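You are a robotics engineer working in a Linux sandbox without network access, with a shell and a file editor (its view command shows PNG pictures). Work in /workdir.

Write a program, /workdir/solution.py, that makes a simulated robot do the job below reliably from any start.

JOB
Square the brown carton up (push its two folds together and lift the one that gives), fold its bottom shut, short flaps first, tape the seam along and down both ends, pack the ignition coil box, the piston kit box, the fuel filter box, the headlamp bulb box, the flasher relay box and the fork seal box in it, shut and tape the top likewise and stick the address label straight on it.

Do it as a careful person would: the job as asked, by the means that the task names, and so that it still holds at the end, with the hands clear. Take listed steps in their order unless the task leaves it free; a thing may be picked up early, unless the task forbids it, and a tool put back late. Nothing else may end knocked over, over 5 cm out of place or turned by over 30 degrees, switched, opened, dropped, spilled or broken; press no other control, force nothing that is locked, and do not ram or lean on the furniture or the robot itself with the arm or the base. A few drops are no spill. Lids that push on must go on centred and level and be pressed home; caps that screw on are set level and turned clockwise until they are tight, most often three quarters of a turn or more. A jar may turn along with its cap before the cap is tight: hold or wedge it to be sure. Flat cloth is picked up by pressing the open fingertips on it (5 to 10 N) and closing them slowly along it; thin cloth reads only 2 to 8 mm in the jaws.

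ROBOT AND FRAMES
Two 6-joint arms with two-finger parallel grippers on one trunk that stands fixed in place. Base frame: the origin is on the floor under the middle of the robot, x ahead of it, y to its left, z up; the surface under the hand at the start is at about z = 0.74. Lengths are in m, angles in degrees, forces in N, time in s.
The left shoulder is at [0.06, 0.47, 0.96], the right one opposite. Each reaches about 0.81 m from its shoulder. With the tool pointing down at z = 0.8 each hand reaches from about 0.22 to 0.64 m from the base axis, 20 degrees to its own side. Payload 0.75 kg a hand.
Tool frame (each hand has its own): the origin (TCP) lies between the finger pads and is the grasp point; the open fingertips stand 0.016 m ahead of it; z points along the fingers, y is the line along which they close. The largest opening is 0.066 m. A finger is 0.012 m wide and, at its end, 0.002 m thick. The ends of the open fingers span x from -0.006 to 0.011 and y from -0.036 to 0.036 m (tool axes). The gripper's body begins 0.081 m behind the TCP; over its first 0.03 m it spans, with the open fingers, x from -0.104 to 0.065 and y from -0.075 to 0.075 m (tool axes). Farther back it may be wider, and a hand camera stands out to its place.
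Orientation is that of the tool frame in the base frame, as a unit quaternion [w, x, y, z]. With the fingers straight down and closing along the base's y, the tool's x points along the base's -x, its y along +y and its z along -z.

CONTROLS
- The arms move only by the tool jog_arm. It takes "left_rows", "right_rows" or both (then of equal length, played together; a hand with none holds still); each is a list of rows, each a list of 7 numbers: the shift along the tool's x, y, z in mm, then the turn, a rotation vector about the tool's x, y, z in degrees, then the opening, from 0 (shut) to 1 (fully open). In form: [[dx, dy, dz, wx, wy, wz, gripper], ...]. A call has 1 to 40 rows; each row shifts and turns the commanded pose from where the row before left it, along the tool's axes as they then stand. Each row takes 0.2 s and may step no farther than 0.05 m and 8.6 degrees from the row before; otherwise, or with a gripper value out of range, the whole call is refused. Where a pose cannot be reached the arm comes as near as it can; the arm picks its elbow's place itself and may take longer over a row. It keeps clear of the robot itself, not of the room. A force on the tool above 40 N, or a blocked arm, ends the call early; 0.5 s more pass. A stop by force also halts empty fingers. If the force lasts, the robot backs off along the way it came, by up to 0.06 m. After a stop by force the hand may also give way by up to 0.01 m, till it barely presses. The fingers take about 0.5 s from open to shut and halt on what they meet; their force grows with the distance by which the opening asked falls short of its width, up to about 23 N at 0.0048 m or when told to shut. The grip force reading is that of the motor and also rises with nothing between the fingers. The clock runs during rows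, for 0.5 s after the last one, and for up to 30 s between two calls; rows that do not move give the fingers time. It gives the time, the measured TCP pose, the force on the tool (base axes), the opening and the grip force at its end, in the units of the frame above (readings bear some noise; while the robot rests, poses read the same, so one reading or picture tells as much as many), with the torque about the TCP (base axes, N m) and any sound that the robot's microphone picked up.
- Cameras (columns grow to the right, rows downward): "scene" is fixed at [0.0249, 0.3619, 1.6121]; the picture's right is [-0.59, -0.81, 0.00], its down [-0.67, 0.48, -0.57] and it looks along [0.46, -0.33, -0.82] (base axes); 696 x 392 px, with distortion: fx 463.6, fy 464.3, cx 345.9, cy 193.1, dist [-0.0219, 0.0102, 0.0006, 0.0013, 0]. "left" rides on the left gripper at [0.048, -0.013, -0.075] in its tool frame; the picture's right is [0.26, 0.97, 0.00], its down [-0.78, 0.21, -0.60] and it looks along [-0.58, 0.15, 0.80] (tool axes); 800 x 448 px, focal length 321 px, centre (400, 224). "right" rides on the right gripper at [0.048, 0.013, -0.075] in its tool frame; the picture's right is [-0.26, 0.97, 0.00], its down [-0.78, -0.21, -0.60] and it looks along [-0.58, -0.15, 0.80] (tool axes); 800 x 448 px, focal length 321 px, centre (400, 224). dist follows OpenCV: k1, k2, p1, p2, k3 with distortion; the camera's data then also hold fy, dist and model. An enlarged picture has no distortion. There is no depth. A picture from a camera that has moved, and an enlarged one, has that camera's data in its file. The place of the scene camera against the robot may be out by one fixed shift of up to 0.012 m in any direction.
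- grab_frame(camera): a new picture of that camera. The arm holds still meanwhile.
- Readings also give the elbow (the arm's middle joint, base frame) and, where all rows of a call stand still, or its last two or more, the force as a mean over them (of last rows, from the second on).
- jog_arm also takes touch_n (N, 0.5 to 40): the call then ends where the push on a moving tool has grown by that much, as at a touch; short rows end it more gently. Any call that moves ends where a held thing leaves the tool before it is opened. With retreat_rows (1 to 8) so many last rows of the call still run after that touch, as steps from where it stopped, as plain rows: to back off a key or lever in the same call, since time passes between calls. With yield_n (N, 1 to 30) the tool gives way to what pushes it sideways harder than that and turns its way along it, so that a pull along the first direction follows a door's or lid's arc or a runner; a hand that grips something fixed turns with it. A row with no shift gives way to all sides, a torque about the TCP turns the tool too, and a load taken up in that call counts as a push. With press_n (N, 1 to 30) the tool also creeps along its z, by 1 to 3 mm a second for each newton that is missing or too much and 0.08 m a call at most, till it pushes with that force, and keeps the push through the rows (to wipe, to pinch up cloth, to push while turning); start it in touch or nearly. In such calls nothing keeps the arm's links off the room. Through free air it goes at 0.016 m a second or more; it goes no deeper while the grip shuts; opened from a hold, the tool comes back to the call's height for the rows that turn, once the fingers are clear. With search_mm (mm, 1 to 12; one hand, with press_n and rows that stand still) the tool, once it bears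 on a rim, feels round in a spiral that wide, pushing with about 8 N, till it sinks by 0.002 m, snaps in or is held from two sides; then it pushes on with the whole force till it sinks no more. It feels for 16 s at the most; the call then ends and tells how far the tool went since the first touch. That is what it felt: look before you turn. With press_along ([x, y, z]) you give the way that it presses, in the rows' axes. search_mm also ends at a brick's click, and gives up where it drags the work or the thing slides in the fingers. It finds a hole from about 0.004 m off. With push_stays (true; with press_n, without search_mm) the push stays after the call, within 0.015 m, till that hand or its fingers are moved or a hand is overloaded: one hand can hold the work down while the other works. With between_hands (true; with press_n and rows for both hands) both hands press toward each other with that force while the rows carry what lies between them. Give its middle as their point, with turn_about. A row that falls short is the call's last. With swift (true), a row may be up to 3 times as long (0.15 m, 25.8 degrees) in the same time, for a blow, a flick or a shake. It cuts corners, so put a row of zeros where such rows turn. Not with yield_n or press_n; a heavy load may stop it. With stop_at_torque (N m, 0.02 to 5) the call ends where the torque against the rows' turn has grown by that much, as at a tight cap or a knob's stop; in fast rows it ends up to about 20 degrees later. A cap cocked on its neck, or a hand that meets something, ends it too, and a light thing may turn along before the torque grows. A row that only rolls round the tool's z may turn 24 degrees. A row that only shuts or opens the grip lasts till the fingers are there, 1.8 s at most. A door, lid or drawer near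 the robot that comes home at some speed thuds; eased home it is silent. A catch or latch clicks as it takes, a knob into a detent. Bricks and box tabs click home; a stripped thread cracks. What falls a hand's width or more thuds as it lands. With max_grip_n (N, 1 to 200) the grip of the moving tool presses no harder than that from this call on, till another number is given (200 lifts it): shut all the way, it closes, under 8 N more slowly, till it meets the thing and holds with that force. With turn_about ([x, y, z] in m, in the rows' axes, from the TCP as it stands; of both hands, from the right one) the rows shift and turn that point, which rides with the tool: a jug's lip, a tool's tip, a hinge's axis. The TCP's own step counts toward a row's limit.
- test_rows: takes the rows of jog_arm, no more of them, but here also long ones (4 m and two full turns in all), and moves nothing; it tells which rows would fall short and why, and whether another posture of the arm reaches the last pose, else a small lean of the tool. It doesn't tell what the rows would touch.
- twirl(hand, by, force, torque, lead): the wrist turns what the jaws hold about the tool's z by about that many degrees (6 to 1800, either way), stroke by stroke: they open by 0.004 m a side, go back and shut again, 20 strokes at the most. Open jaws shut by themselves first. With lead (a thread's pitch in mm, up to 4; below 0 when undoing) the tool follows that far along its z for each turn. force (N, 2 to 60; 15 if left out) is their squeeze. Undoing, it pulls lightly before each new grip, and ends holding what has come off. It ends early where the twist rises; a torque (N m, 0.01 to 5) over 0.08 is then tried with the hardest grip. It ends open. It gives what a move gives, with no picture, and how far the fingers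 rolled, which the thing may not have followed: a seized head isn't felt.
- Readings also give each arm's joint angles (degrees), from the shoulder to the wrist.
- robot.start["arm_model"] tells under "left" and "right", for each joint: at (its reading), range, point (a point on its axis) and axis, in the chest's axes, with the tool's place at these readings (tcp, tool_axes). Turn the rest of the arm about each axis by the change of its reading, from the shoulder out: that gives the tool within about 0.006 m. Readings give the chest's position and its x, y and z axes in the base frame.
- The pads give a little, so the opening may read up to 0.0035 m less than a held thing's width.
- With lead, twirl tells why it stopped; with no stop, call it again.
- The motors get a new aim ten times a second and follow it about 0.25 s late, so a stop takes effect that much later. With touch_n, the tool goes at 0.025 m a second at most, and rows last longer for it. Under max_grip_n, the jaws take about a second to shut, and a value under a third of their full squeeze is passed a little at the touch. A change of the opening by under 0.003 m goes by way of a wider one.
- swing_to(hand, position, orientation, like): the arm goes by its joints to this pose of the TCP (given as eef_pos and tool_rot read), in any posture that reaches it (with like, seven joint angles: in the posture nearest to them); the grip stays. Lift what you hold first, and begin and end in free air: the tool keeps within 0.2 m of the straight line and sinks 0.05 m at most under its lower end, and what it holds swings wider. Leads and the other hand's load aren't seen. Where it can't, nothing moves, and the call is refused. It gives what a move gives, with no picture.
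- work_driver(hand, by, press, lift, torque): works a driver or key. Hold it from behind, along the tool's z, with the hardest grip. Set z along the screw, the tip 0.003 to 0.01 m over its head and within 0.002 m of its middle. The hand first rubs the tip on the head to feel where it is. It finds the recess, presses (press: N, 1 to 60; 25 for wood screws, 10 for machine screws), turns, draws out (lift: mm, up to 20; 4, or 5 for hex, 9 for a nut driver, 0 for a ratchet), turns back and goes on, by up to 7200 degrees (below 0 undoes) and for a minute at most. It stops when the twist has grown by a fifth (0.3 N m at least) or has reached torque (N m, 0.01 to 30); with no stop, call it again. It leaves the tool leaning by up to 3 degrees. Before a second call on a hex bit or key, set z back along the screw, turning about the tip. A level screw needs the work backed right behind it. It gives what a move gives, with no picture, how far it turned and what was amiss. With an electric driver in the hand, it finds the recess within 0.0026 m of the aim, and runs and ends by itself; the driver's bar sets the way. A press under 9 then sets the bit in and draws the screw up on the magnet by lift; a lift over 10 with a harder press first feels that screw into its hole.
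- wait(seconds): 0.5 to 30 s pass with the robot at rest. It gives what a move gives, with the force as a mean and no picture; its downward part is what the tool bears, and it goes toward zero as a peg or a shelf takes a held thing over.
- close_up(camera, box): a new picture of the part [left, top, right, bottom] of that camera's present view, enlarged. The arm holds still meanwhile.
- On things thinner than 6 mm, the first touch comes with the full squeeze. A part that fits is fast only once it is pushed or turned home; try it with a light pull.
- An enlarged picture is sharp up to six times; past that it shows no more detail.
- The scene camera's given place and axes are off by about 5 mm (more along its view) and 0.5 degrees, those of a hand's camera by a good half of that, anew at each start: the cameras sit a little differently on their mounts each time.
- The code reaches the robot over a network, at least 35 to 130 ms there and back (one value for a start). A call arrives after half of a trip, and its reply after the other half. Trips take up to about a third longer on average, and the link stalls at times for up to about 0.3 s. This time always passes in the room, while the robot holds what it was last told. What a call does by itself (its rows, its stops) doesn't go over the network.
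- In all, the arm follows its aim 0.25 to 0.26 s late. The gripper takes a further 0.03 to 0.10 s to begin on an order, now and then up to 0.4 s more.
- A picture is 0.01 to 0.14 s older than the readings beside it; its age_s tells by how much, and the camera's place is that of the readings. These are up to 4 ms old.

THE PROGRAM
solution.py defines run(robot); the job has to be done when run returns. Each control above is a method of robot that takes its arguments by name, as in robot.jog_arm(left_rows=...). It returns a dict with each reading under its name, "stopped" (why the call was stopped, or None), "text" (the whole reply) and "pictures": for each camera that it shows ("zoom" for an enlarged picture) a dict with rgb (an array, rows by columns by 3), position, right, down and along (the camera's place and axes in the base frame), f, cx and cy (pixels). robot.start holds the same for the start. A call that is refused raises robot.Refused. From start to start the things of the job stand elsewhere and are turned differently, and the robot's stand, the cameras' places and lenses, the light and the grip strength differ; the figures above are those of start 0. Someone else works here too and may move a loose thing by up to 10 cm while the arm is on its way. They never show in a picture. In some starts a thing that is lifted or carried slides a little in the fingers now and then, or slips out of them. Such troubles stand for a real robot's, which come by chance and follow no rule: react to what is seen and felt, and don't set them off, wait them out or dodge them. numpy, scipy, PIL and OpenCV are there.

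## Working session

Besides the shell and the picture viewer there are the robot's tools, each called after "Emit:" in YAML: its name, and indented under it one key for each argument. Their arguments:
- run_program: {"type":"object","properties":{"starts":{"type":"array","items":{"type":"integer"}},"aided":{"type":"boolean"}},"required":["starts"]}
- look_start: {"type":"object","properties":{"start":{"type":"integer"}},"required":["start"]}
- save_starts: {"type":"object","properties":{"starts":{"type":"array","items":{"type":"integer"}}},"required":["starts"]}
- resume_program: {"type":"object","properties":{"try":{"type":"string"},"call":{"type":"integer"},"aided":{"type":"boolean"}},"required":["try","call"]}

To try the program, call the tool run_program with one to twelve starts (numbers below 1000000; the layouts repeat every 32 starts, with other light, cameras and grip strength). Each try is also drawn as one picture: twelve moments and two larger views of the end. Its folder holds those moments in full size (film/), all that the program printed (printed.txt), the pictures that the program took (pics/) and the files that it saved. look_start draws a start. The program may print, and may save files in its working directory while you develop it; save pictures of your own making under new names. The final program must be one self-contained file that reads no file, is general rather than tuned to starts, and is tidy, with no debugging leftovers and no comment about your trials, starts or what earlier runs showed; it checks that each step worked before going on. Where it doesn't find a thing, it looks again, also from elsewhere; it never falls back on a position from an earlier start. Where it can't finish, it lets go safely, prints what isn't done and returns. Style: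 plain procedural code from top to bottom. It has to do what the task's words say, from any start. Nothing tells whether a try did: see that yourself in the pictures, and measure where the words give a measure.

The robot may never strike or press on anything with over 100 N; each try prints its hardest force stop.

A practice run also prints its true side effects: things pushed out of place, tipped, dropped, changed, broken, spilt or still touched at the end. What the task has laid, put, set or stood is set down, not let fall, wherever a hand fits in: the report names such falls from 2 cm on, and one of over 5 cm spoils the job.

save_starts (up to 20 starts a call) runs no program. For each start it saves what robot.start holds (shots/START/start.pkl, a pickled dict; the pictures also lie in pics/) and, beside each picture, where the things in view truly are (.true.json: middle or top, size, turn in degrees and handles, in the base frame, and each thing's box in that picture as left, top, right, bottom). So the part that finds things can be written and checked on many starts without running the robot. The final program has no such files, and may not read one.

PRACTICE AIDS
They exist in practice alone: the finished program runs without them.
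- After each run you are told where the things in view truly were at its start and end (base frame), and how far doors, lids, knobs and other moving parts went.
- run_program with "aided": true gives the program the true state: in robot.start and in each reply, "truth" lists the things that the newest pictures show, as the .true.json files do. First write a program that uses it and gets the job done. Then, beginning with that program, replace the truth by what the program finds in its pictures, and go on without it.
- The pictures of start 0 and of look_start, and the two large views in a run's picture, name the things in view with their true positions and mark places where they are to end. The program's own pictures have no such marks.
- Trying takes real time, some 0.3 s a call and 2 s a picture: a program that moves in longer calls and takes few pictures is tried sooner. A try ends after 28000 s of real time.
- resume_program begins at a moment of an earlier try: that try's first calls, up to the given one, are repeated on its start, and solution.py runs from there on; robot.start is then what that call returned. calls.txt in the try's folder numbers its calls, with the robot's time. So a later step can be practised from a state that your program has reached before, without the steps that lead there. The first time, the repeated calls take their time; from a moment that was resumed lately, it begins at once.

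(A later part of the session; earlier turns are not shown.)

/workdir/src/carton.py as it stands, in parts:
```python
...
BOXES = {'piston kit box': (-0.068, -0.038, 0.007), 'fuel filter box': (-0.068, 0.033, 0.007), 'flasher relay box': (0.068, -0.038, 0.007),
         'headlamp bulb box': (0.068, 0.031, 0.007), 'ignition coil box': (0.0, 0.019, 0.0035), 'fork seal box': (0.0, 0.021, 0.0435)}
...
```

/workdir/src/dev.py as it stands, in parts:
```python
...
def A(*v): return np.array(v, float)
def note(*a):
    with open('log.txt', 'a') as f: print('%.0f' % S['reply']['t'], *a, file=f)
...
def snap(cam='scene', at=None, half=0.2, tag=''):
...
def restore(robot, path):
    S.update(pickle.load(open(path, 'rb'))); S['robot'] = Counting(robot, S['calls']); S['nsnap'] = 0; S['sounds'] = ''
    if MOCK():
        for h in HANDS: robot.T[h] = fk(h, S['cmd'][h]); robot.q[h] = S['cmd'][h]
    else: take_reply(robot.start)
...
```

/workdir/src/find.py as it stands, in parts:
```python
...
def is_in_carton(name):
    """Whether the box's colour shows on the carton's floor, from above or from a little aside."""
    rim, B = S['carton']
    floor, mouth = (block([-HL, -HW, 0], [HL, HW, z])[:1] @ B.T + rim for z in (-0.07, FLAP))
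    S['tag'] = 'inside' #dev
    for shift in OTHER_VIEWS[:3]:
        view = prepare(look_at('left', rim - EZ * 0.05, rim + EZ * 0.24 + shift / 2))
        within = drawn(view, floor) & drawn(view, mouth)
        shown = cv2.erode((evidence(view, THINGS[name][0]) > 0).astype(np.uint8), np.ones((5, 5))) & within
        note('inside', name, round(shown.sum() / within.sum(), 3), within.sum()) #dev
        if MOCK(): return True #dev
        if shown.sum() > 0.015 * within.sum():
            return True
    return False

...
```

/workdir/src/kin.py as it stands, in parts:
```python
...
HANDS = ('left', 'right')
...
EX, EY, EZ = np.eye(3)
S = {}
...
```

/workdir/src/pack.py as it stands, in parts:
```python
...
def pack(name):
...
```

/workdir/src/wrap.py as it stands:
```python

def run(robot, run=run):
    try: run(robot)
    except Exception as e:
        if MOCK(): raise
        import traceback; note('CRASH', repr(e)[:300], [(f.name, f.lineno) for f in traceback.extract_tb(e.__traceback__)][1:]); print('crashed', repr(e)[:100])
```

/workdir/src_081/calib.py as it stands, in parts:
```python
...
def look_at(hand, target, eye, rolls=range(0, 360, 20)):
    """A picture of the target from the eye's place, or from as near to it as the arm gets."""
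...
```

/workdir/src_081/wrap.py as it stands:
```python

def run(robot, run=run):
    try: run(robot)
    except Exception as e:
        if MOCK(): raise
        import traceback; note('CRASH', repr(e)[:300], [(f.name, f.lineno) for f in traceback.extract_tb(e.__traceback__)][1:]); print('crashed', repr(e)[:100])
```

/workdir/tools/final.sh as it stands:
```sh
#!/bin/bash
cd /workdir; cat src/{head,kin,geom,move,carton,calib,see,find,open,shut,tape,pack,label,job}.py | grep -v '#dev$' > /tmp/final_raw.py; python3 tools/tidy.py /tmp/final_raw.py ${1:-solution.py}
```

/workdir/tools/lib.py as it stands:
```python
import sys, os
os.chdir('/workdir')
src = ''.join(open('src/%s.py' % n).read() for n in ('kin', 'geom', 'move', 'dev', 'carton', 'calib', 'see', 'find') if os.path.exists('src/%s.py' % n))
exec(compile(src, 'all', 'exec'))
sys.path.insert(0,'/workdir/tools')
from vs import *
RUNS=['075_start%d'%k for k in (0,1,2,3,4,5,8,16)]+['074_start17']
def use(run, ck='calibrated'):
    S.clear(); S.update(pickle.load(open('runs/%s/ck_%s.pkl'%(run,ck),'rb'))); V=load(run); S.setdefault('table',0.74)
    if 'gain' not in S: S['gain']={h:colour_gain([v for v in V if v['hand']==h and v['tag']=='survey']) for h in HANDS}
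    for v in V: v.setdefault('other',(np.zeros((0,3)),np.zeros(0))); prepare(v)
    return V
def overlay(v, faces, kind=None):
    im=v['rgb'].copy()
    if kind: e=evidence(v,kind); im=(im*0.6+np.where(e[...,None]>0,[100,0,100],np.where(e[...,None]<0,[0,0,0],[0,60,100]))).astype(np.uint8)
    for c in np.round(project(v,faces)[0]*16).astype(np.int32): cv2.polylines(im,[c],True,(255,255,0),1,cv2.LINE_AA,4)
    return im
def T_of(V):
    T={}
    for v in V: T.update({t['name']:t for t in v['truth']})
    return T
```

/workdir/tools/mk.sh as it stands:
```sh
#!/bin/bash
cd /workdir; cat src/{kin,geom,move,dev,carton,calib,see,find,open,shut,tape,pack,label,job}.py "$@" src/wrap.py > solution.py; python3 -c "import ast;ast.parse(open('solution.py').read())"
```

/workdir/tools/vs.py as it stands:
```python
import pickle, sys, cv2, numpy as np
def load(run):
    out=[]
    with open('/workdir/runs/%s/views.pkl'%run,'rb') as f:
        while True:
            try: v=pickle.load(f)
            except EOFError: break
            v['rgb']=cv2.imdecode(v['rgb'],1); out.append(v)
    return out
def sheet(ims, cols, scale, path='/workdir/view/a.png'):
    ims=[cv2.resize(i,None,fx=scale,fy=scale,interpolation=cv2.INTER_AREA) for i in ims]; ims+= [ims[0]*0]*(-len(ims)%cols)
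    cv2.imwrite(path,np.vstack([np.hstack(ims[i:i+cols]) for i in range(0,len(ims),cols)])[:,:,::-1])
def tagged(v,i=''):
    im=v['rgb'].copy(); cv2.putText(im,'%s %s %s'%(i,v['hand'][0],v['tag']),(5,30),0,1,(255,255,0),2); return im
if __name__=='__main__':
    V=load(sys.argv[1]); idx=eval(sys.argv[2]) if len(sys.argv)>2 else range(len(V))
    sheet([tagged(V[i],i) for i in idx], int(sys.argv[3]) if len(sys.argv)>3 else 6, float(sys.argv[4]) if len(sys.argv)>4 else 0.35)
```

Emit:
run_program:
  starts: [26,58,32,34,35,37,40,41]
  aided: true

```text
start 26: the program ran to its end; ended at 1381 s after 721 calls; force stops 0; side effects: fuel filter box was let fall 2 cm into its place; picture: runs/086_start26/film.png
truly, at the start (base frame, m): brown carton middle [0.36, -0.015, 0.742], turned -94.0 degrees; ignition coil box middle [0.482, 0.293, 0.764], turned -92.0 degrees; brown carton inside top [0.315, -0.011, 0.818], turned -94.0 degrees; piston kit box middle [0.297, 0.32, 0.765], turned -90.0 degrees; fuel filter box middle [0.388, 0.31, 0.762], turned -97.0 degrees; headlamp bulb box middle [0.38, 0.2, 0.763], turned -91.0 degrees; flasher relay box middle [0.474, 0.183, 0.763], turned -98.0 degrees; fork seal box middle [0.289, 0.214, 0.756], turned -96.0 degrees; address label middle [0.496, -0.523, 0.815], turned -99.0 degrees; order tray middle [0.384, 0.255, 0.746], turned -94.0 degrees; brown carton front bottom flap middle [0.271, -0.008, 0.742], turned to 0.0 degrees (shut 90.0, open 0.0); brown carton left bottom flap middle [0.278, 0.027, 0.748], turned to 0.0 degrees (shut 90.0, open 0.0); brown carton left wall middle [0.363, 0.02, 0.748], turned to 2.0 degrees (shut 90.0, open 0.0); brown carton back bottom flap middle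 [0.26, -0.158, 0.751], turned to 0.0 degrees (shut 90.0, open 0.0); brown carton back wall middle [0.349, -0.164, 0.751], turned to 178.0 degrees (shut 90.0, open 0.0); new pad pin middle [0.487, 0.458, 0.766], turned 35.0 degrees
truly, at the end (base frame, m): brown carton middle [0.425, 0.018, 0.792], turned -34.0 degrees; address label middle [0.365, -0.068, 0.845], turned -124.0 degrees; red tape gun middle [0.39, -0.347, 0.769], turned -1.0 degrees; order tray middle [0.385, 0.269, 0.746], turned -91.0 degrees; brown carton back wall middle [0.344, -0.113, 0.792], turned to 92.3 degrees (shut 90.0, open 0.0); brown carton back top flap middle [0.365, -0.081, 0.843], turned to 90.0 degrees (shut 90.0, open 0.0); new pad pin middle [0.487, 0.458, 0.766], turned 35.0 degrees; brown carton right top flap middle [0.445, -0.09, 0.839], turned to 89.9 degrees (shut 90.0, open 0.0); label feeder middle [0.522, -0.527, 0.777], turned -99.0 degrees; pad holder middle [0.525, 0.46, 0.753], turned -90.0 degrees; brown carton right wall middle [0.477, -0.11, 0.792], turned to 87.7 degrees (shut 90.0, open 0.0); brown carton left top flap middle [0.324, -0.005, 0.839], turned to 89.9 degrees (shut 90.0, open 0.0); new brake pad middle [0.55, 0.485, 0.783], turned -90.0 degrees; brown carton back bottom flap middle [0.365, -0.081, 0.742], turned to 90.0 degrees (shut 90.0, open 0.0); brown carton front top flap middle [0.403, -0.014, 0.843], turned to 90.3 degrees (shut 90.0, open 0.0); brown carton left wall middle [0.291, 0.015, 0.792], turned to 87.7 degrees (shut 90.0, open 0.0)
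truly, parts that move: brown carton front bottom flap turns from 90 (shut) to 0 (open) degrees: 0 at the start, -1.6 to 90.5 on the way, 90 at the end; brown carton left bottom flap turns from 90 (shut) to 0 (open) degrees: 0 at the start, 0 to 134.5 on the way, 89.7 at the end; brown carton left wall turns from 90 (shut) to 0 (open) degrees: 2 at the start, 2 to 135 on the way, 87.7 at the end; brown carton back bottom flap turns from 90 (shut) to 0 (open) degrees: 0 at the start, -3.1 to 90.3 on the way, 90 at the end; brown carton back wall turns from 90 (shut) to 0 (open) degrees: 178 at the start, 45 to 178 on the way, 92.3 at the end; brown carton left top flap turns from 90 (shut) to 0 (open) degrees: 0 at the start, 0 to 127.5 on the way, 89.9 at the end; brown carton back top flap turns from 90 (shut) to 0 (open) degrees: 0 at the start, -2.3 to 90.3 on the way, 90 at the end; brown carton front top flap turns from 90 (shut) to 0 (open) degrees: 0 at the start, -2.5 to 90.4 on the way, 90.3 at the end
The carton is packed, taped and labelled.

start 58: the program ran to its end; ended at 1316 s after 652 calls; force stops 0; side effects: none; picture: runs/086_start58/film.png
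truly, at the start (base frame, m): brown carton middle [0.36, -0.015, 0.742], turned -94.0 degrees; ignition coil box middle [0.482, 0.293, 0.764], turned -92.0 degrees; brown carton inside top [0.315, -0.011, 0.818], turned -94.0 degrees; piston kit box middle [0.297, 0.32, 0.765], turned -90.0 degrees; fuel filter box middle [0.388, 0.31, 0.762], turned -97.0 degrees; headlamp bulb box middle [0.38, 0.2, 0.763], turned -91.0 degrees; flasher relay box middle [0.474, 0.183, 0.763], turned -98.0 degrees; fork seal box middle [0.289, 0.214, 0.756], turned -96.0 degrees; address label middle [0.496, -0.523, 0.815], turned -99.0 degrees; order tray middle [0.384, 0.255, 0.746], turned -94.0 degrees; brown carton back bottom flap middle [0.26, -0.158, 0.751], turned to 0.0 degrees (shut 90.0, open 0.0); brown carton front bottom flap middle [0.271, -0.008, 0.742], turned to 0.0 degrees (shut 90.0, open 0.0); brown carton left bottom flap middle [0.278, 0.027, 0.748], turned to 0.0 degrees (shut 90.0, open 0.0); brown carton back wall middle [0.349, -0.164, 0.751], turned to 178.0 degrees (shut 90.0, open 0.0); brown carton left wall middle [0.363, 0.02, 0.748], turned to 2.0 degrees (shut 90.0, open 0.0); new pad pin middle [0.487, 0.458, 0.766], turned 35.0 degrees
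truly, at the end (base frame, m): brown carton middle [0.428, 0.018, 0.792], turned -34.0 degrees; address label middle [0.365, -0.068, 0.845], turned -124.0 degrees; red tape gun middle [0.39, -0.348, 0.769], turned -1.0 degrees; order tray middle [0.384, 0.266, 0.746], turned -92.0 degrees; brown carton back wall middle [0.344, -0.111, 0.792], turned to 91.3 degrees (shut 90.0, open 0.0); brown carton back top flap middle [0.365, -0.08, 0.843], turned to 90.1 degrees (shut 90.0, open 0.0); new pad pin middle [0.487, 0.458, 0.766], turned 35.0 degrees; new brake pad middle [0.55, 0.435, 0.783], turned -90.0 degrees; pad holder middle [0.525, 0.46, 0.753], turned -90.0 degrees; label feeder middle [0.522, -0.527, 0.777], turned -99.0 degrees; brown carton right wall middle [0.478, -0.11, 0.792], turned to 88.7 degrees (shut 90.0, open 0.0); new brake pad middle [0.55, 0.485, 0.783], turned -90.0 degrees; brown carton left top flap middle [0.325, -0.005, 0.839], turned to 89.9 degrees (shut 90.0, open 0.0); brown carton front top flap middle [0.406, -0.014, 0.843], turned to 90.3 degrees (shut 90.0, open 0.0); brown carton left wall middle [0.293, 0.016, 0.792], turned to 88.7 degrees (shut 90.0, open 0.0)
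truly, parts that move: brown carton back bottom flap turns from 90 (shut) to 0 (open) degrees: 0 at the start, -1.7 to 90.3 on the way, 90 at the end; brown carton front bottom flap turns from 90 (shut) to 0 (open) degrees: 0 at the start, -1.6 to 90.3 on the way, 90 at the end; brown carton left bottom flap turns from 90 (shut) to 0 (open) degrees: 0 at the start, -0.1 to 133.5 on the way, 89.7 at the end; brown carton back wall turns from 90 (shut) to 0 (open) degrees: 178 at the start, 45 to 178 on the way, 91.3 at the end; brown carton left wall turns from 90 (shut) to 0 (open) degrees: 2 at the start, 2 to 135 on the way, 88.7 at the end; brown carton back top flap turns from 90 (shut) to 0 (open) degrees: 0 at the start, -2.2 to 90.3 on the way, 90.1 at the end; brown carton left top flap turns from 90 (shut) to 0 (open) degrees: 0 at the start, 0 to 128 on the way, 89.9 at the end; brown carton front top flap turns from 90 (shut) to 0 (open) degrees: 0 at the start, -1.1 to 90.4 on the way, 90.3 at the end
The carton is packed, taped and labelled.

start 32: the program ran to its end; ended at 1257 s after 649 calls; force stops 0; side effects: none; picture: runs/086_start32/film.png
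truly, at the start (base frame, m): brown carton middle [0.494, 0.052, 0.742], turned -93.0 degrees; ignition coil box middle [0.557, 0.345, 0.764], turned -90.0 degrees; brown carton inside top [0.45, 0.055, 0.818], turned -93.0 degrees; piston kit box middle [0.37, 0.365, 0.765], turned -88.0 degrees; fuel filter box middle [0.462, 0.358, 0.762], turned -95.0 degrees; headlamp bulb box middle [0.458, 0.248, 0.763], turned -89.0 degrees; flasher relay box middle [0.552, 0.235, 0.763], turned -96.0 degrees; fork seal box middle [0.366, 0.259, 0.756], turned -94.0 degrees; address label middle [0.454, -0.464, 0.815], turned -107.0 degrees; order tray middle [0.46, 0.303, 0.746], turned -92.0 degrees; brown carton left bottom flap middle [0.411, 0.092, 0.748], turned to 0.0 degrees (shut 90.0, open 0.0); brown carton left wall middle [0.496, 0.087, 0.748], turned to 2.0 degrees (shut 90.0, open 0.0); new pad pin middle [0.537, 0.508, 0.766], turned 35.0 degrees; brown carton front bottom flap middle [0.405, 0.057, 0.742], turned to 0.0 degrees (shut 90.0, open 0.0); brown carton back bottom flap middle [0.396, -0.092, 0.751], turned to 0.0 degrees (shut 90.0, open 0.0); new brake pad middle [0.6, 0.485, 0.783], turned -90.0 degrees
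truly, at the end (base frame, m): brown carton middle [0.432, 0.008, 0.792], turned -35.0 degrees; address label middle [0.365, -0.079, 0.845], turned -127.0 degrees; red tape gun middle [0.425, -0.279, 0.769], turned 3.0 degrees; order tray middle [0.46, 0.304, 0.746], turned -92.0 degrees; label feeder middle [0.479, -0.471, 0.777], turned -107.0 degrees; brown carton back top flap middle [0.367, -0.088, 0.843], turned to 90.0 degrees (shut 90.0, open 0.0); brown carton back wall middle [0.345, -0.119, 0.792], turned to 90.8 degrees (shut 90.0, open 0.0); brown carton right top flap middle [0.449, -0.098, 0.839], turned to 89.9 degrees (shut 90.0, open 0.0); new pad pin middle [0.537, 0.508, 0.766], turned 35.0 degrees; brown carton right wall middle [0.48, -0.119, 0.792], turned to 89.2 degrees (shut 90.0, open 0.0); brown carton left top flap middle [0.328, -0.013, 0.839], turned to 89.9 degrees (shut 90.0, open 0.0); brown carton back bottom flap middle [0.367, -0.088, 0.742], turned to 90.0 degrees (shut 90.0, open 0.0); brown carton front top flap middle [0.41, -0.023, 0.843], turned to 90.2 degrees (shut 90.0, open 0.0); brown carton left wall middle [0.297, 0.009, 0.792], turned to 89.2 degrees (shut 90.0, open 0.0); rusty pad pin middle [0.583, 0.654, 0.921], turned -105.0 degrees; new brake pad middle [0.6, 0.485, 0.783], turned -90.0 degrees
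truly, parts that move: brown carton left bottom flap turns from 90 (shut) to 0 (open) degrees: 0 at the start, 0 to 134.6 on the way, 89.7 at the end; brown carton left wall turns from 90 (shut) to 0 (open) degrees: 2 at the start, 2 to 133.9 on the way, 89.2 at the end; brown carton front bottom flap turns from 90 (shut) to 0 (open) degrees: 0 at the start, -0.3 to 90.3 on the way, 90 at the end; brown carton back bottom flap turns from 90 (shut) to 0 (open) degrees: 0 at the start, -2.4 to 90.3 on the way, 90 at the end; brown carton back wall turns from 90 (shut) to 0 (open) degrees: 178 at the start, 46.1 to 178 on the way, 90.8 at the end; brown carton left top flap turns from 90 (shut) to 0 (open) degrees: 0 at the start, 0 to 122.5 on the way, 89.9 at the end; brown carton front top flap turns from 90 (shut) to 0 (open) degrees: 0 at the start, -1.4 to 90.3 on the way, 90.2 at the end; brown carton back top flap turns from 90 (shut) to 0 (open) degrees: 0 at the start, -1.8 to 90.3 on the way, 90 at the end
The carton is packed, taped and labelled.

start 34: the program ran to its end; ended at 1399 s after 714 calls; force stops 0; side effects: none; picture: runs/086_start34/film.png
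truly, at the start (base frame, m): ignition coil box middle [0.588, 0.327, 0.764], turned -92.0 degrees; brown carton inside top [0.526, 0.051, 0.818], turned 173.0 degrees; piston kit box middle [0.402, 0.352, 0.765], turned -90.0 degrees; fuel filter box middle [0.494, 0.343, 0.762], turned -97.0 degrees; headlamp bulb box middle [0.487, 0.233, 0.763], turned -91.0 degrees; flasher relay box middle [0.581, 0.217, 0.763], turned -98.0 degrees; fork seal box middle [0.396, 0.246, 0.756], turned -96.0 degrees; address label middle [0.52, -0.469, 0.815], turned -101.0 degrees; brown carton back top flap middle [0.36, -0.063, 0.751], turned to 0.0 degrees (shut 90.0, open 0.0); brown carton back wall middle [0.371, 0.026, 0.751], turned to 178.0 degrees (shut 90.0, open 0.0); brown carton back bottom flap middle [0.383, 0.114, 0.751], turned to 0.0 degrees (shut 90.0, open 0.0); brown carton right bottom flap middle [0.347, 0.114, 0.744], turned to -0.0 degrees (shut 90.0, open 0.0); brown carton front top flap middle [0.509, -0.082, 0.742], turned to 0.0 degrees (shut 90.0, open 0.0); brown carton left top flap middle [0.544, -0.082, 0.748], turned to 0.0 degrees (shut 90.0, open 0.0); brown carton left wall middle [0.555, 0.002, 0.748], turned to 2.0 degrees (shut 90.0, open 0.0); red tape gun middle [0.435, -0.261, 0.769], turned 12.0 degrees
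truly, at the end (base frame, m): brown carton middle [0.426, 0.015, 0.792], turned -34.0 degrees; address label middle [0.364, -0.073, 0.845], turned -124.0 degrees; brown carton back top flap middle [0.364, -0.083, 0.843], turned to 90.0 degrees (shut 90.0, open 0.0); brown carton back wall middle [0.343, -0.114, 0.792], turned to 90.9 degrees (shut 90.0, open 0.0); order tray middle [0.488, 0.3, 0.746], turned -95.0 degrees; red tape gun middle [0.501, -0.269, 0.769], turned -4.0 degrees; label feeder middle [0.546, -0.474, 0.777], turned -101.0 degrees; new pad pin middle [0.537, 0.508, 0.766], turned 35.0 degrees; brown carton left top flap middle [0.324, -0.009, 0.839], turned to 90.0 degrees (shut 90.0, open 0.0); brown carton front top flap middle [0.405, -0.017, 0.843], turned to 90.3 degrees (shut 90.0, open 0.0); brown carton left wall middle [0.291, 0.012, 0.792], turned to 89.1 degrees (shut 90.0, open 0.0); rusty pad pin middle [0.583, 0.654, 0.921], turned -105.0 degrees; new brake pad middle [0.6, 0.485, 0.783], turned -90.0 degrees; pad holder middle [0.575, 0.51, 0.753], turned -90.0 degrees; worn brake pad middle [0.583, 0.653, 0.907], turned -105.0 degrees; new brake pad middle [0.6, 0.535, 0.783], turned -90.0 degrees
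truly, parts that move: brown carton back top flap turns from 90 (shut) to 0 (open) degrees: 0 at the start, -2.4 to 90.3 on the way, 90 at the end; brown carton back wall turns from 90 (shut) to 0 (open) degrees: 178 at the start, 45 to 178 on the way, 90.9 at the end; brown carton back bottom flap turns from 90 (shut) to 0 (open) degrees: 0 at the start, -1.7 to 90.3 on the way, 90 at the end; brown carton right bottom flap turns from 90 (shut) to 0 (open) degrees: -0 at the start, -0.2 to 128.2 on the way, 89.7 at the end; brown carton front top flap turns from 90 (shut) to 0 (open) degrees: 0 at the start, 0 to 90.3 on the way, 90.3 at the end; brown carton left top flap turns from 90 (shut) to 0 (open) degrees: 0 at the start, 0 to 128.5 on the way, 90 at the end; brown carton left wall turns from 90 (shut) to 0 (open) degrees: 2 at the start, 2 to 90.6 on the way, 89.1 at the end; brown carton front bottom flap turns from 90 (shut) to 0 (open) degrees: 0 at the start, -0.3 to 90.5 on the way, 90 at the end
The carton is packed, taped and labelled.

start 35: the program ran to its end; ended at 1314 s after 668 calls; force stops 0; side effects: none; picture: runs/086_start35/film.png
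truly, at the start (base frame, m): brown carton middle [0.426, 0.034, 0.742], turned -91.0 degrees; ignition coil box middle [0.537, 0.35, 0.764], turned -94.0 degrees; brown carton inside top [0.382, 0.035, 0.818], turned -91.0 degrees; piston kit box middle [0.353, 0.382, 0.765], turned -92.0 degrees; fuel filter box middle [0.444, 0.37, 0.762], turned -99.0 degrees; headlamp bulb box middle [0.433, 0.26, 0.763], turned -93.0 degrees; flasher relay box middle [0.526, 0.241, 0.763], turned -100.0 degrees; fork seal box middle [0.342, 0.276, 0.756], turned -98.0 degrees; address label middle [0.415, -0.481, 0.815], turned -84.0 degrees; order tray middle [0.438, 0.315, 0.746], turned -96.0 degrees; new pad pin middle [0.537, 0.508, 0.766], turned 35.0 degrees; brown carton front bottom flap middle [0.338, 0.036, 0.742], turned to 0.0 degrees (shut 90.0, open 0.0); brown carton back bottom flap middle [0.334, -0.113, 0.751], turned to 0.0 degrees (shut 90.0, open 0.0); brown carton left bottom flap middle [0.342, 0.071, 0.748], turned to 0.0 degrees (shut 90.0, open 0.0); new brake pad middle [0.6, 0.485, 0.783], turned -90.0 degrees; brown carton back wall middle [0.423, -0.116, 0.751], turned to 178.0 degrees (shut 90.0, open 0.0)
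truly, at the end (base frame, m): brown carton middle [0.433, 0.011, 0.792], turned -35.0 degrees; address label middle [0.368, -0.074, 0.845], turned -126.0 degrees; red tape gun middle [0.423, -0.329, 0.769], turned 0.0 degrees; label feeder middle [0.441, -0.478, 0.777], turned -84.0 degrees; order tray middle [0.438, 0.315, 0.746], turned -96.0 degrees; brown carton back top flap middle [0.372, -0.087, 0.843], turned to 90.0 degrees (shut 90.0, open 0.0); brown carton back wall middle [0.35, -0.118, 0.792], turned to 92.5 degrees (shut 90.0, open 0.0); brown carton right top flap middle [0.451, -0.097, 0.839], turned to 89.9 degrees (shut 90.0, open 0.0); new pad pin middle [0.537, 0.508, 0.766], turned 35.0 degrees; brown carton right wall middle [0.483, -0.118, 0.792], turned to 87.5 degrees (shut 90.0, open 0.0); brown carton left top flap middle [0.332, -0.01, 0.839], turned to 89.9 degrees (shut 90.0, open 0.0); brown carton front top flap middle [0.411, -0.02, 0.843], turned to 90.3 degrees (shut 90.0, open 0.0); brown carton left wall middle [0.3, 0.011, 0.792], turned to 87.5 degrees (shut 90.0, open 0.0); rusty pad pin middle [0.583, 0.654, 0.921], turned -105.0 degrees; new brake pad middle [0.6, 0.485, 0.783], turned -90.0 degrees; pad holder middle [0.575, 0.51, 0.753], turned -90.0 degrees
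truly, parts that move: brown carton front bottom flap turns from 90 (shut) to 0 (open) degrees: 0 at the start, -0.9 to 90.4 on the way, 90 at the end; brown carton back bottom flap turns from 90 (shut) to 0 (open) degrees: 0 at the start, -3.4 to 90.3 on the way, 90 at the end; brown carton left bottom flap turns from 90 (shut) to 0 (open) degrees: 0 at the start, 0 to 132.6 on the way, 89.7 at the end; brown carton back wall turns from 90 (shut) to 0 (open) degrees: 178 at the start, 46.3 to 178 on the way, 92.5 at the end; brown carton left wall turns from 90 (shut) to 0 (open) degrees: 2 at the start, 2 to 88.8 on the way, 87.5 at the end; brown carton left top flap turns from 90 (shut) to 0 (open) degrees: 0 at the start, 0 to 127.2 on the way, 89.9 at the end; brown carton front top flap turns from 90 (shut) to 0 (open) degrees: 0 at the start, 0 to 90.3 on the way, 90.3 at the end; brown carton back top flap turns from 90 (shut) to 0 (open) degrees: 0 at the start, -2 to 90.3 on the way, 90 at the end
The carton is packed, taped and labelled.

start 37: the program ran to its end; ended at 1272 s after 654 calls; force stops 0; side effects: none; picture: runs/086_start37/film.png
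truly, at the start (base frame, m): brown carton middle [0.41, 0.05, 0.742], turned -90.0 degrees; ignition coil box middle [0.526, 0.341, 0.764], turned -87.0 degrees; brown carton inside top [0.365, 0.05, 0.818], turned -90.0 degrees; piston kit box middle [0.339, 0.352, 0.765], turned -85.0 degrees; fuel filter box middle [0.431, 0.35, 0.762], turned -92.0 degrees; headlamp bulb box middle [0.433, 0.24, 0.763], turned -86.0 degrees; flasher relay box middle [0.528, 0.231, 0.763], turned -93.0 degrees; fork seal box middle [0.34, 0.246, 0.756], turned -91.0 degrees; address label middle [0.455, -0.461, 0.815], turned -93.0 degrees; brown carton back bottom flap middle [0.321, -0.1, 0.751], turned to 0.0 degrees (shut 90.0, open 0.0); brown carton front bottom flap middle [0.321, 0.05, 0.742], turned to 0.0 degrees (shut 90.0, open 0.0); brown carton back wall middle [0.41, -0.1, 0.751], turned to 178.0 degrees (shut 90.0, open 0.0); brown carton left bottom flap middle [0.325, 0.085, 0.748], turned to 0.0 degrees (shut 90.0, open 0.0); brown carton left wall middle [0.41, 0.085, 0.748], turned to 2.0 degrees (shut 90.0, open 0.0); order tray middle [0.432, 0.295, 0.746], turned -89.0 degrees; brown carton back top flap middle [0.499, -0.1, 0.751], turned to 0.0 degrees (shut 90.0, open 0.0)
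truly, at the end (base frame, m): brown carton middle [0.438, 0.012, 0.792], turned -36.0 degrees; address label middle [0.372, -0.073, 0.845], turned -127.0 degrees; red tape gun middle [0.413, -0.284, 0.769], turned -6.0 degrees; order tray middle [0.432, 0.304, 0.746], turned -89.0 degrees; label feeder middle [0.481, -0.462, 0.777], turned -93.0 degrees; brown carton back top flap middle [0.373, -0.084, 0.843], turned to 90.0 degrees (shut 90.0, open 0.0); brown carton back wall middle [0.351, -0.115, 0.792], turned to 91.4 degrees (shut 90.0, open 0.0); new pad pin middle [0.487, 0.508, 0.766], turned 35.0 degrees; new brake pad middle [0.55, 0.485, 0.783], turned -90.0 degrees; brown carton right wall middle [0.485, -0.116, 0.792], turned to 88.6 degrees (shut 90.0, open 0.0); brown carton left top flap middle [0.335, -0.008, 0.839], turned to 89.9 degrees (shut 90.0, open 0.0); pad holder middle [0.525, 0.51, 0.753], turned -90.0 degrees; brown carton back bottom flap middle [0.373, -0.084, 0.742], turned to 90.0 degrees (shut 90.0, open 0.0); brown carton front top flap middle [0.415, -0.019, 0.843], turned to 90.3 degrees (shut 90.0, open 0.0); new brake pad middle [0.55, 0.535, 0.783], turned -90.0 degrees; brown carton left wall middle [0.303, 0.014, 0.792], turned to 88.6 degrees (shut 90.0, open 0.0)
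truly, parts that move: brown carton back bottom flap turns from 90 (shut) to 0 (open) degrees: 0 at the start, -1.7 to 90.3 on the way, 90 at the end; brown carton front bottom flap turns from 90 (shut) to 0 (open) degrees: 0 at the start, -1.5 to 90.5 on the way, 90 at the end; brown carton back wall turns from 90 (shut) to 0 (open) degrees: 178 at the start, 45 to 178 on the way, 91.4 at the end; brown carton left bottom flap turns from 90 (shut) to 0 (open) degrees: 0 at the start, 0 to 132.4 on the way, 89.7 at the end; brown carton left wall turns from 90 (shut) to 0 (open) degrees: 2 at the start, 2 to 135 on the way, 88.6 at the end; brown carton back top flap turns from 90 (shut) to 0 (open) degrees: 0 at the start, -2.3 to 90.3 on the way, 90 at the end; brown carton left top flap turns from 90 (shut) to 0 (open) degrees: 0 at the start, 0 to 126.2 on the way, 89.9 at the end; brown carton front top flap turns from 90 (shut) to 0 (open) degrees: 0 at the start, -7.6 to 90.3 on the way, 90.3 at the end
The carton is packed, taped and labelled.

start 40: the program ran to its end; ended at 1265 s after 640 calls; force stops 0; side effects: none; picture: runs/086_start40/film.png
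truly, at the start (base frame, m): brown carton middle [0.476, 0.053, 0.742], turned -89.0 degrees; ignition coil box middle [0.539, 0.341, 0.764], turned -90.0 degrees; brown carton inside top [0.431, 0.052, 0.818], turned -89.0 degrees; piston kit box middle [0.352, 0.362, 0.765], turned -88.0 degrees; fuel filter box middle [0.444, 0.355, 0.762], turned -95.0 degrees; headlamp bulb box middle [0.44, 0.245, 0.763], turned -89.0 degrees; flasher relay box middle [0.534, 0.231, 0.763], turned -96.0 degrees; fork seal box middle [0.348, 0.256, 0.756], turned -94.0 degrees; address label middle [0.491, -0.462, 0.815], turned -118.0 degrees; brown carton back bottom flap middle [0.389, -0.098, 0.751], turned to 0.0 degrees (shut 90.0, open 0.0); brown carton front bottom flap middle [0.387, 0.052, 0.742], turned to 0.0 degrees (shut 90.0, open 0.0); brown carton left bottom flap middle [0.39, 0.087, 0.748], turned to 0.0 degrees (shut 90.0, open 0.0); order tray middle [0.442, 0.3, 0.746], turned -92.0 degrees; brown carton back wall middle [0.478, -0.097, 0.751], turned to 178.0 degrees (shut 90.0, open 0.0); new pad pin middle [0.537, 0.508, 0.766], turned 35.0 degrees; brown carton left wall middle [0.475, 0.088, 0.748], turned to 2.0 degrees (shut 90.0, open 0.0)
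truly, at the end (base frame, m): brown carton middle [0.432, 0.01, 0.792], turned -36.0 degrees; address label middle [0.366, -0.075, 0.845], turned -127.0 degrees; order tray middle [0.442, 0.302, 0.746], turned -92.0 degrees; red tape gun middle [0.457, -0.29, 0.769], turned -8.0 degrees; brown carton back top flap middle [0.367, -0.086, 0.843], turned to 90.0 degrees (shut 90.0, open 0.0); brown carton back wall middle [0.344, -0.117, 0.792], turned to 91.2 degrees (shut 90.0, open 0.0); label feeder middle [0.514, -0.474, 0.777], turned -118.0 degrees; brown carton right top flap middle [0.447, -0.097, 0.839], turned to 89.9 degrees (shut 90.0, open 0.0); new pad pin middle [0.537, 0.508, 0.766], turned 35.0 degrees; brown carton right wall middle [0.479, -0.119, 0.792], turned to 88.8 degrees (shut 90.0, open 0.0); brown carton left top flap middle [0.329, -0.01, 0.839], turned to 89.9 degrees (shut 90.0, open 0.0); brown carton front top flap middle [0.409, -0.021, 0.843], turned to 90.3 degrees (shut 90.0, open 0.0); brown carton left wall middle [0.297, 0.012, 0.792], turned to 88.8 degrees (shut 90.0, open 0.0); rusty pad pin middle [0.583, 0.654, 0.921], turned -105.0 degrees; new brake pad middle [0.6, 0.485, 0.783], turned -90.0 degrees; pad holder middle [0.575, 0.51, 0.753], turned -90.0 degrees
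truly, parts that move: brown carton back bottom flap turns from 90 (shut) to 0 (open) degrees: 0 at the start, -1.7 to 90.3 on the way, 90 at the end; brown carton front bottom flap turns from 90 (shut) to 0 (open) degrees: 0 at the start, -0.1 to 90.3 on the way, 90 at the end; brown carton left bottom flap turns from 90 (shut) to 0 (open) degrees: 0 at the start, 0 to 135.1 on the way, 89.7 at the end; brown carton back wall turns from 90 (shut) to 0 (open) degrees: 178 at the start, 45 to 178 on the way, 91.2 at the end; brown carton left wall turns from 90 (shut) to 0 (open) degrees: 2 at the start, 2 to 91 on the way, 88.8 at the end; brown carton left top flap turns from 90 (shut) to 0 (open) degrees: 0 at the start, -0.9 to 129.1 on the way, 89.9 at the end; brown carton front top flap turns from 90 (shut) to 0 (open) degrees: 0 at the start, -1.5 to 90.4 on the way, 90.3 at the end; brown carton back top flap turns from 90 (shut) to 0 (open) degrees: 0 at the start, -1.6 to 90.3 on the way, 90 at the end
The carton is packed, taped and labelled.

start 41: the program ran to its end; ended at 1293 s after 665 calls; force stops 0; side effects: none; picture: runs/086_start41/film.png
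truly, at the start (base frame, m): brown carton middle [0.477, 0.055, 0.742], turned -95.0 degrees; ignition coil box middle [0.531, 0.348, 0.764], turned -93.0 degrees; brown carton inside top [0.432, 0.058, 0.818], turned -95.0 degrees; piston kit box middle [0.346, 0.376, 0.765], turned -91.0 degrees; fuel filter box middle [0.437, 0.366, 0.762], turned -98.0 degrees; headlamp bulb box middle [0.428, 0.256, 0.763], turned -92.0 degrees; flasher relay box middle [0.522, 0.238, 0.763], turned -99.0 degrees; fork seal box middle [0.337, 0.271, 0.756], turned -97.0 degrees; address label middle [0.525, -0.471, 0.815], turned -85.0 degrees; brown carton back bottom flap middle [0.375, -0.087, 0.751], turned to 0.0 degrees (shut 90.0, open 0.0); brown carton back wall middle [0.464, -0.095, 0.751], turned to 178.0 degrees (shut 90.0, open 0.0); brown carton front bottom flap middle [0.388, 0.062, 0.742], turned to 0.0 degrees (shut 90.0, open 0.0); brown carton left bottom flap middle [0.395, 0.097, 0.748], turned to 0.0 degrees (shut 90.0, open 0.0); order tray middle [0.432, 0.311, 0.746], turned -95.0 degrees; brown carton left wall middle [0.48, 0.09, 0.748], turned to 2.0 degrees (shut 90.0, open 0.0); brown carton back top flap middle [0.552, -0.102, 0.751], turned to 0.0 degrees (shut 90.0, open 0.0)
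truly, at the end (base frame, m): brown carton middle [0.44, 0.008, 0.792], turned -37.0 degrees; address label middle [0.374, -0.073, 0.845], turned -128.0 degrees; red tape gun middle [0.424, -0.294, 0.769], turned 2.0 degrees; order tray middle [0.432, 0.313, 0.746], turned -94.0 degrees; brown carton back top flap middle [0.375, -0.087, 0.843], turned to 90.0 degrees (shut 90.0, open 0.0); brown carton back wall middle [0.352, -0.117, 0.792], turned to 92.5 degrees (shut 90.0, open 0.0); brown carton right top flap middle [0.454, -0.1, 0.839], turned to 90.0 degrees (shut 90.0, open 0.0); label feeder middle [0.55, -0.469, 0.777], turned -85.0 degrees; new pad pin middle [0.537, 0.508, 0.766], turned 35.0 degrees; brown carton right wall middle [0.485, -0.122, 0.792], turned to 87.5 degrees (shut 90.0, open 0.0); brown carton left top flap middle [0.338, -0.009, 0.839], turned to 89.9 degrees (shut 90.0, open 0.0); brown carton front top flap middle [0.417, -0.022, 0.843], turned to 90.3 degrees (shut 90.0, open 0.0); brown carton left wall middle [0.307, 0.013, 0.792], turned to 87.5 degrees (shut 90.0, open 0.0); rusty pad pin middle [0.583, 0.654, 0.921], turned -105.0 degrees; new brake pad middle [0.6, 0.485, 0.783], turned -90.0 degrees; pad holder middle [0.575, 0.51, 0.753], turned -90.0 degrees
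truly, parts that move: brown carton back bottom flap turns from 90 (shut) to 0 (open) degrees: 0 at the start, -1.7 to 90.3 on the way, 90 at the end; brown carton back wall turns from 90 (shut) to 0 (open) degrees: 178 at the start, 45 to 178 on the way, 92.5 at the end; brown carton front bottom flap turns from 90 (shut) to 0 (open) degrees: 0 at the start, -0.6 to 90.5 on the way, 90 at the end; brown carton left bottom flap turns from 90 (shut) to 0 (open) degrees: 0 at the start, 0 to 132.8 on the way, 89.7 at the end; brown carton left wall turns from 90 (shut) to 0 (open) degrees: 2 at the start, 2 to 90.8 on the way, 87.5 at the end; brown carton back top flap turns from 90 (shut) to 0 (open) degrees: 0 at the start, -3.2 to 90.3 on the way, 90 at the end; brown carton left top flap turns from 90 (shut) to 0 (open) degrees: 0 at the start, 0 to 125.2 on the way, 89.9 at the end; brown carton front top flap turns from 90 (shut) to 0 (open) degrees: 0 at the start, 0 to 90.5 on the way, 90.3 at the end
The carton is packed, taped and labelled.
```

```bash
cd /workdir; for s in 26 58 32 34 35 37 40 41; do echo == $s; grep -h "inside" runs/086_start$s/log.txt | awk '{printf "%s %s | ", $3, $(NF-1)}'; echo; grep -h "^[0-9]* down l" runs/086_start$s/log.txt | grep -o "l e\[[^]]*\] F\[[^]]*\]" | tr '\n' ' '; echo; grep "SLIPPED\|TROUBLE\|out of reach\|askew\|STAND\|fallen" runs/086_start$s/log.txt | cut -c1-170 | head -12; done
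```

```text
== 26
piston 0.065 | fuel 0.043 | flasher 0.145 | headlamp 0.019 | ignition 0.113 | fork 0.059 | 
l e[1 0 6] F[2 -2 -3] l e[2 2 2] F[-1 0 -2] l e[-4 -4 12] F[4 -6 -12] l e[1 -3 0] F[0 0 -1] l e[-1 2 -2] F[-1 1 2] l e[-1 2 1] F[0 0 -2] l e[0 1 -1] F[0 0 0] 
1374 label askew -0.17999999999998698
== 58
piston 0.071 | fuel 0.044 | flasher 0.168 | headlamp 0.023 | ignition 0.114 | fork 0.066 | 
l e[0 0 5] F[1 -1 -1] l e[2 1 3] F[0 0 -2] l e[-4 -4 12] F[3 -4 -11] l e[1 -2 -2] F[-1 1 3] l e[-2 3 -4] F[0 0 1] l e[-2 0 1] F[0 0 -3] l e[-1 1 -3] F[-1 1 1] 
1308 label askew 0.03999999999986574
== 32
piston 0.052 | fuel 0.03 | flasher 0.115 | headlamp 0.032 | ignition 0.114 | fork 0.078 | 
l e[1 0 5] F[0 0 0] l e[1 2 4] F[2 -3 -5] l e[0 -1 1] F[2 -2 -2] l e[4 1 10] F[-2 2 -5] l e[0 1 1] F[0 0 0] l e[0 1 -1] F[0 1 0] l e[0 0 2] F[0 -1 -3] 
1250 label askew -0.9699999999999673
== 34
piston 0.059 | fuel 0.023 | flasher 0.193 | headlamp 0.023 | ignition 0.114 | fork 0.071 | 
l e[2 2 4] F[1 -1 -2] l e[3 2 5] F[1 -2 -6] l e[-5 -7 12] F[4 -4 -11] l e[3 -1 9] F[-1 2 -8] l e[-2 0 0] F[0 0 -1] l e[-1 0 -4] F[0 1 1] l e[-2 -1 -2] F[-1 2 2] 
1392 label askew -0.10999999999989585
== 35
piston 0.05 | fuel 0.045 | flasher 0.185 | headlamp 0.018 | ignition 0.114 | fork 0.074 | 
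l e[-1 0 7] F[5 -3 -5] l e[2 3 4] F[1 -2 -3] l e[-2 2 0] F[-1 1 1] l e[4 0 8] F[-2 2 -7] l e[1 2 9] F[0 -2 -6] l e[-2 -1 2] F[-1 1 0] l e[-1 0 0] F[-1 2 3] 
1090 SLIPPED gun [ 0.408 -0.346  0.857]
1307 label askew -0.8300000000000285
== 37
piston 0.063 | fuel 0.029 | flasher 0.166 | headlamp 0.033 | ignition 0.114 | fork 0.071 | 
l e[2 2 5] F[2 -2 -6] l e[3 -1 6] F[2 -3 -6] l e[-2 -2 1] F[1 0 0] l e[3 -1 9] F[-2 2 -8] l e[-1 0 -1] F[0 1 2] l e[-1 1 -1] F[0 0 1] l e[-1 -1 0] F[1 -1 -2] 
726 stopped left hand out of reach, approached as far as the arm can: row 1 (row 1: the arm can't take that pose from this posture; short by 0.0 m and 3.0 degrees
1265 label askew -1.3500000000000902
== 40
piston 0.058 | fuel 0.028 | flasher 0.089 | headlamp 0.025 | ignition 0.111 | fork 0.07 | 
l e[1 2 3] F[2 -3 -2] l e[3 1 5] F[1 -2 -6] l e[-1 0 0] F[-1 2 1] l e[3 1 9] F[-1 1 -8] l e[-2 2 -2] F[1 -1 1] l e[-3 2 -1] F[2 -2 0] l e[-1 0 -1] F[1 -1 -1] 
1258 label askew -1.8900000000000121
== 41
piston 0.05 | fuel 0.039 | flasher 0.171 | headlamp 0.019 | ignition 0.114 | fork 0.063 | 
l e[2 0 6] F[3 -2 -7] l e[3 0 4] F[2 -3 -6] l e[-4 -8 12] F[4 -4 -11] l e[5 -4 8] F[-1 2 -7] l e[0 1 -4] F[1 -1 0] l e[-1 -5 2] F[0 0 -3] l e[1 -4 -2] F[1 0 0] 
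1287 label askew 0.17999999999991656
```

```bash
cd /workdir; grep -h -A1 " out l" runs/086_start{26,58,34,41,32}/log.txt | grep "box" | cut -c1-100 | awk '{printf "%s ", $0; if(NR%2==0) print ""}'; cat > /tmp/a.py <<'E'
exec(open('/workdir/tools/lib.py').read())
ims=[]
for run in ('086_start26','086_start41','086_start35'):
    V=[v for v in load(run) if v['tag']=='inside']
    ims+=[V[i]['rgb'][:,100:700] for i in (1,3,5)]
sheet(ims,3,0.7)
E
python3 /tmp/a.py
```

```text
748     piston kit box [-61. -37. -76.] -143.0 0 794     fuel filter box [-65.  41. -78.] -140.0 0 
852     flasher relay box [ 62. -32. -78.] 39.0 0 896     headlamp bulb box [ 64.  33. -78.] -137.0 0 
945     ignition coil box [  4.  23. -80.] -140.0 0 994     fork seal box [  3.  23. -48.] -139.0 0 
659     piston kit box [-63. -35. -75.] -142.0 0 708     fuel filter box [-67.  42. -77.] -140.0 0 
762     flasher relay box [ 62. -33. -77.] 39.0 0 810     headlamp bulb box [ 70.  32. -77.] -141.0 0 
862     ignition coil box [  3.  24. -79.] -140.0 0 914     fork seal box [  4.  23. -47.] -139.0 0 
741     piston kit box [-62. -41. -77.] -136.0 0 796     fuel filter box [-65.  39. -79.] -136.0 0 
852     flasher relay box [ 66. -40. -79.] 44.0 0 900     headlamp bulb box [ 65.  31. -79.] -135.0 0 
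950     ignition coil box [  4.  18. -81.] -136.0 0 1001     fork seal box [  4.  21. -49.] -135.0 0 
644     piston kit box [-73. -43. -77.] -136.0 0 695     fuel filter box [-73.  40. -80.] -138.0 0 
754     flasher relay box [ 53. -44. -79.] -133.0 0 802     headlamp bulb box [ 54.  27. -79.] -135.0 0 
852     ignition coil box [ -8.  18. -81.] -138.0 0 902     fork seal box [ -8.  17. -49.] -136.0 0 
609     piston kit box [-67. -36. -77.] -135.0 0 661     fuel filter box [-60.  36. -80.] -135.0 0 
717     flasher relay box [ 66. -40. -79.] 46.0 0 765     headlamp bulb box [ 64.  34. -79.] -136.0 0 
815     ignition coil box [  3.  23. -81.] -137.0 0 867     fork seal box [  2.  23. -49.] -136.0 0 
```

View /workdir/view/a.png

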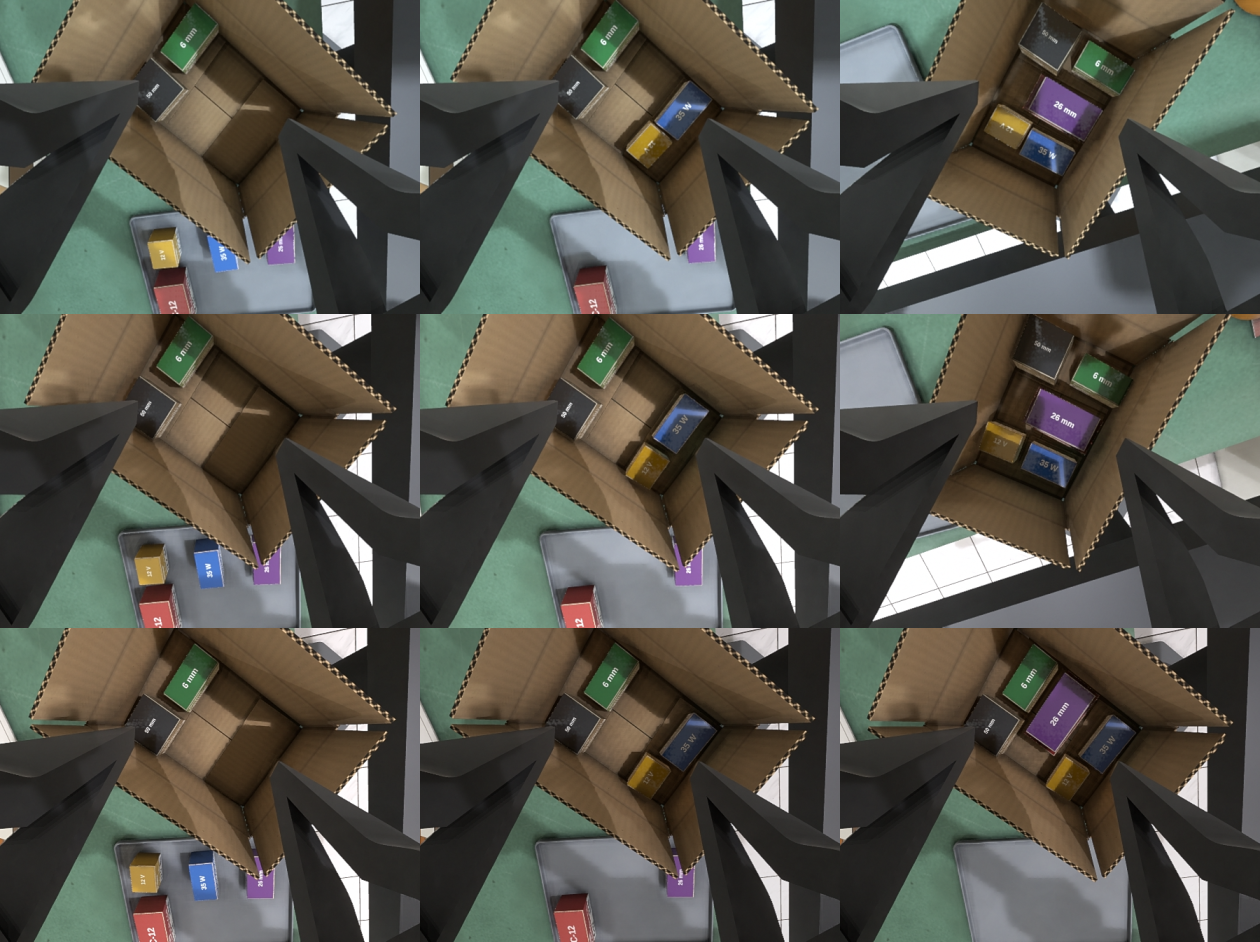

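```bash
cd /workdir; grep CHECKPOINT runs/086_start34/log.txt; sed -i 's/if shown.sum() > 0.015 \* within.sum():/if shown.sum() > 0.006 * within.sum():/' src/find.py
cat > exp/e58.py <<'E'
def run(robot):
    restore(robot, '/workdir/runs/086_start34/ck_pack_the_piston_kit_box.pkl')
    global rep
    old = rep
    def rep(tag, hands=HANDS, pic=False):
        old(tag, hands)
        if tag == 'down':
            S['heavy'] = True; rim = S['carton'][0]
            snap(at=rim + EZ * 0.03, half=0.13); snap('right', at=rim + EZ * 0.03, half=0.13); snap('left')
            look_at('right', rim + EZ * 0.02, rim + A(0.12, -0.2, 0.22)); snap('right', at=rim + EZ * 0.02, half=0.13)
            note('dev', np.degrees(S['q']['left'] - S['aim']['left']).round(1))
            S['heavy'] = False
    for name in list(BOXES)[1:3]: pack(name)
E
tools/mk.sh exp/e58.py
```

```text
157 CHECKPOINT find_the_things call 77
404 CHECKPOINT square_the_carton_up call 210
527 CHECKPOINT fold_its_bottom_shut call 282
652 CHECKPOINT tape_its_bottom call 338
696 CHECKPOINT turn_it_over call 353
747 CHECKPOINT pack_the_piston_kit_box call 379
802 CHECKPOINT pack_the_fuel_filter_box call 406
856 CHECKPOINT pack_the_flasher_relay_box call 433
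907 CHECKPOINT pack_the_headlamp_bulb_box call 459
958 CHECKPOINT pack_the_ignition_coil_box call 485
1008 CHECKPOINT pack_the_fork_seal_box call 511
1176 CHECKPOINT shut_its_top call 601
1301 CHECKPOINT tape_its_top call 658
1392 CHECKPOINT stick_the_label_on_straight call 710
```

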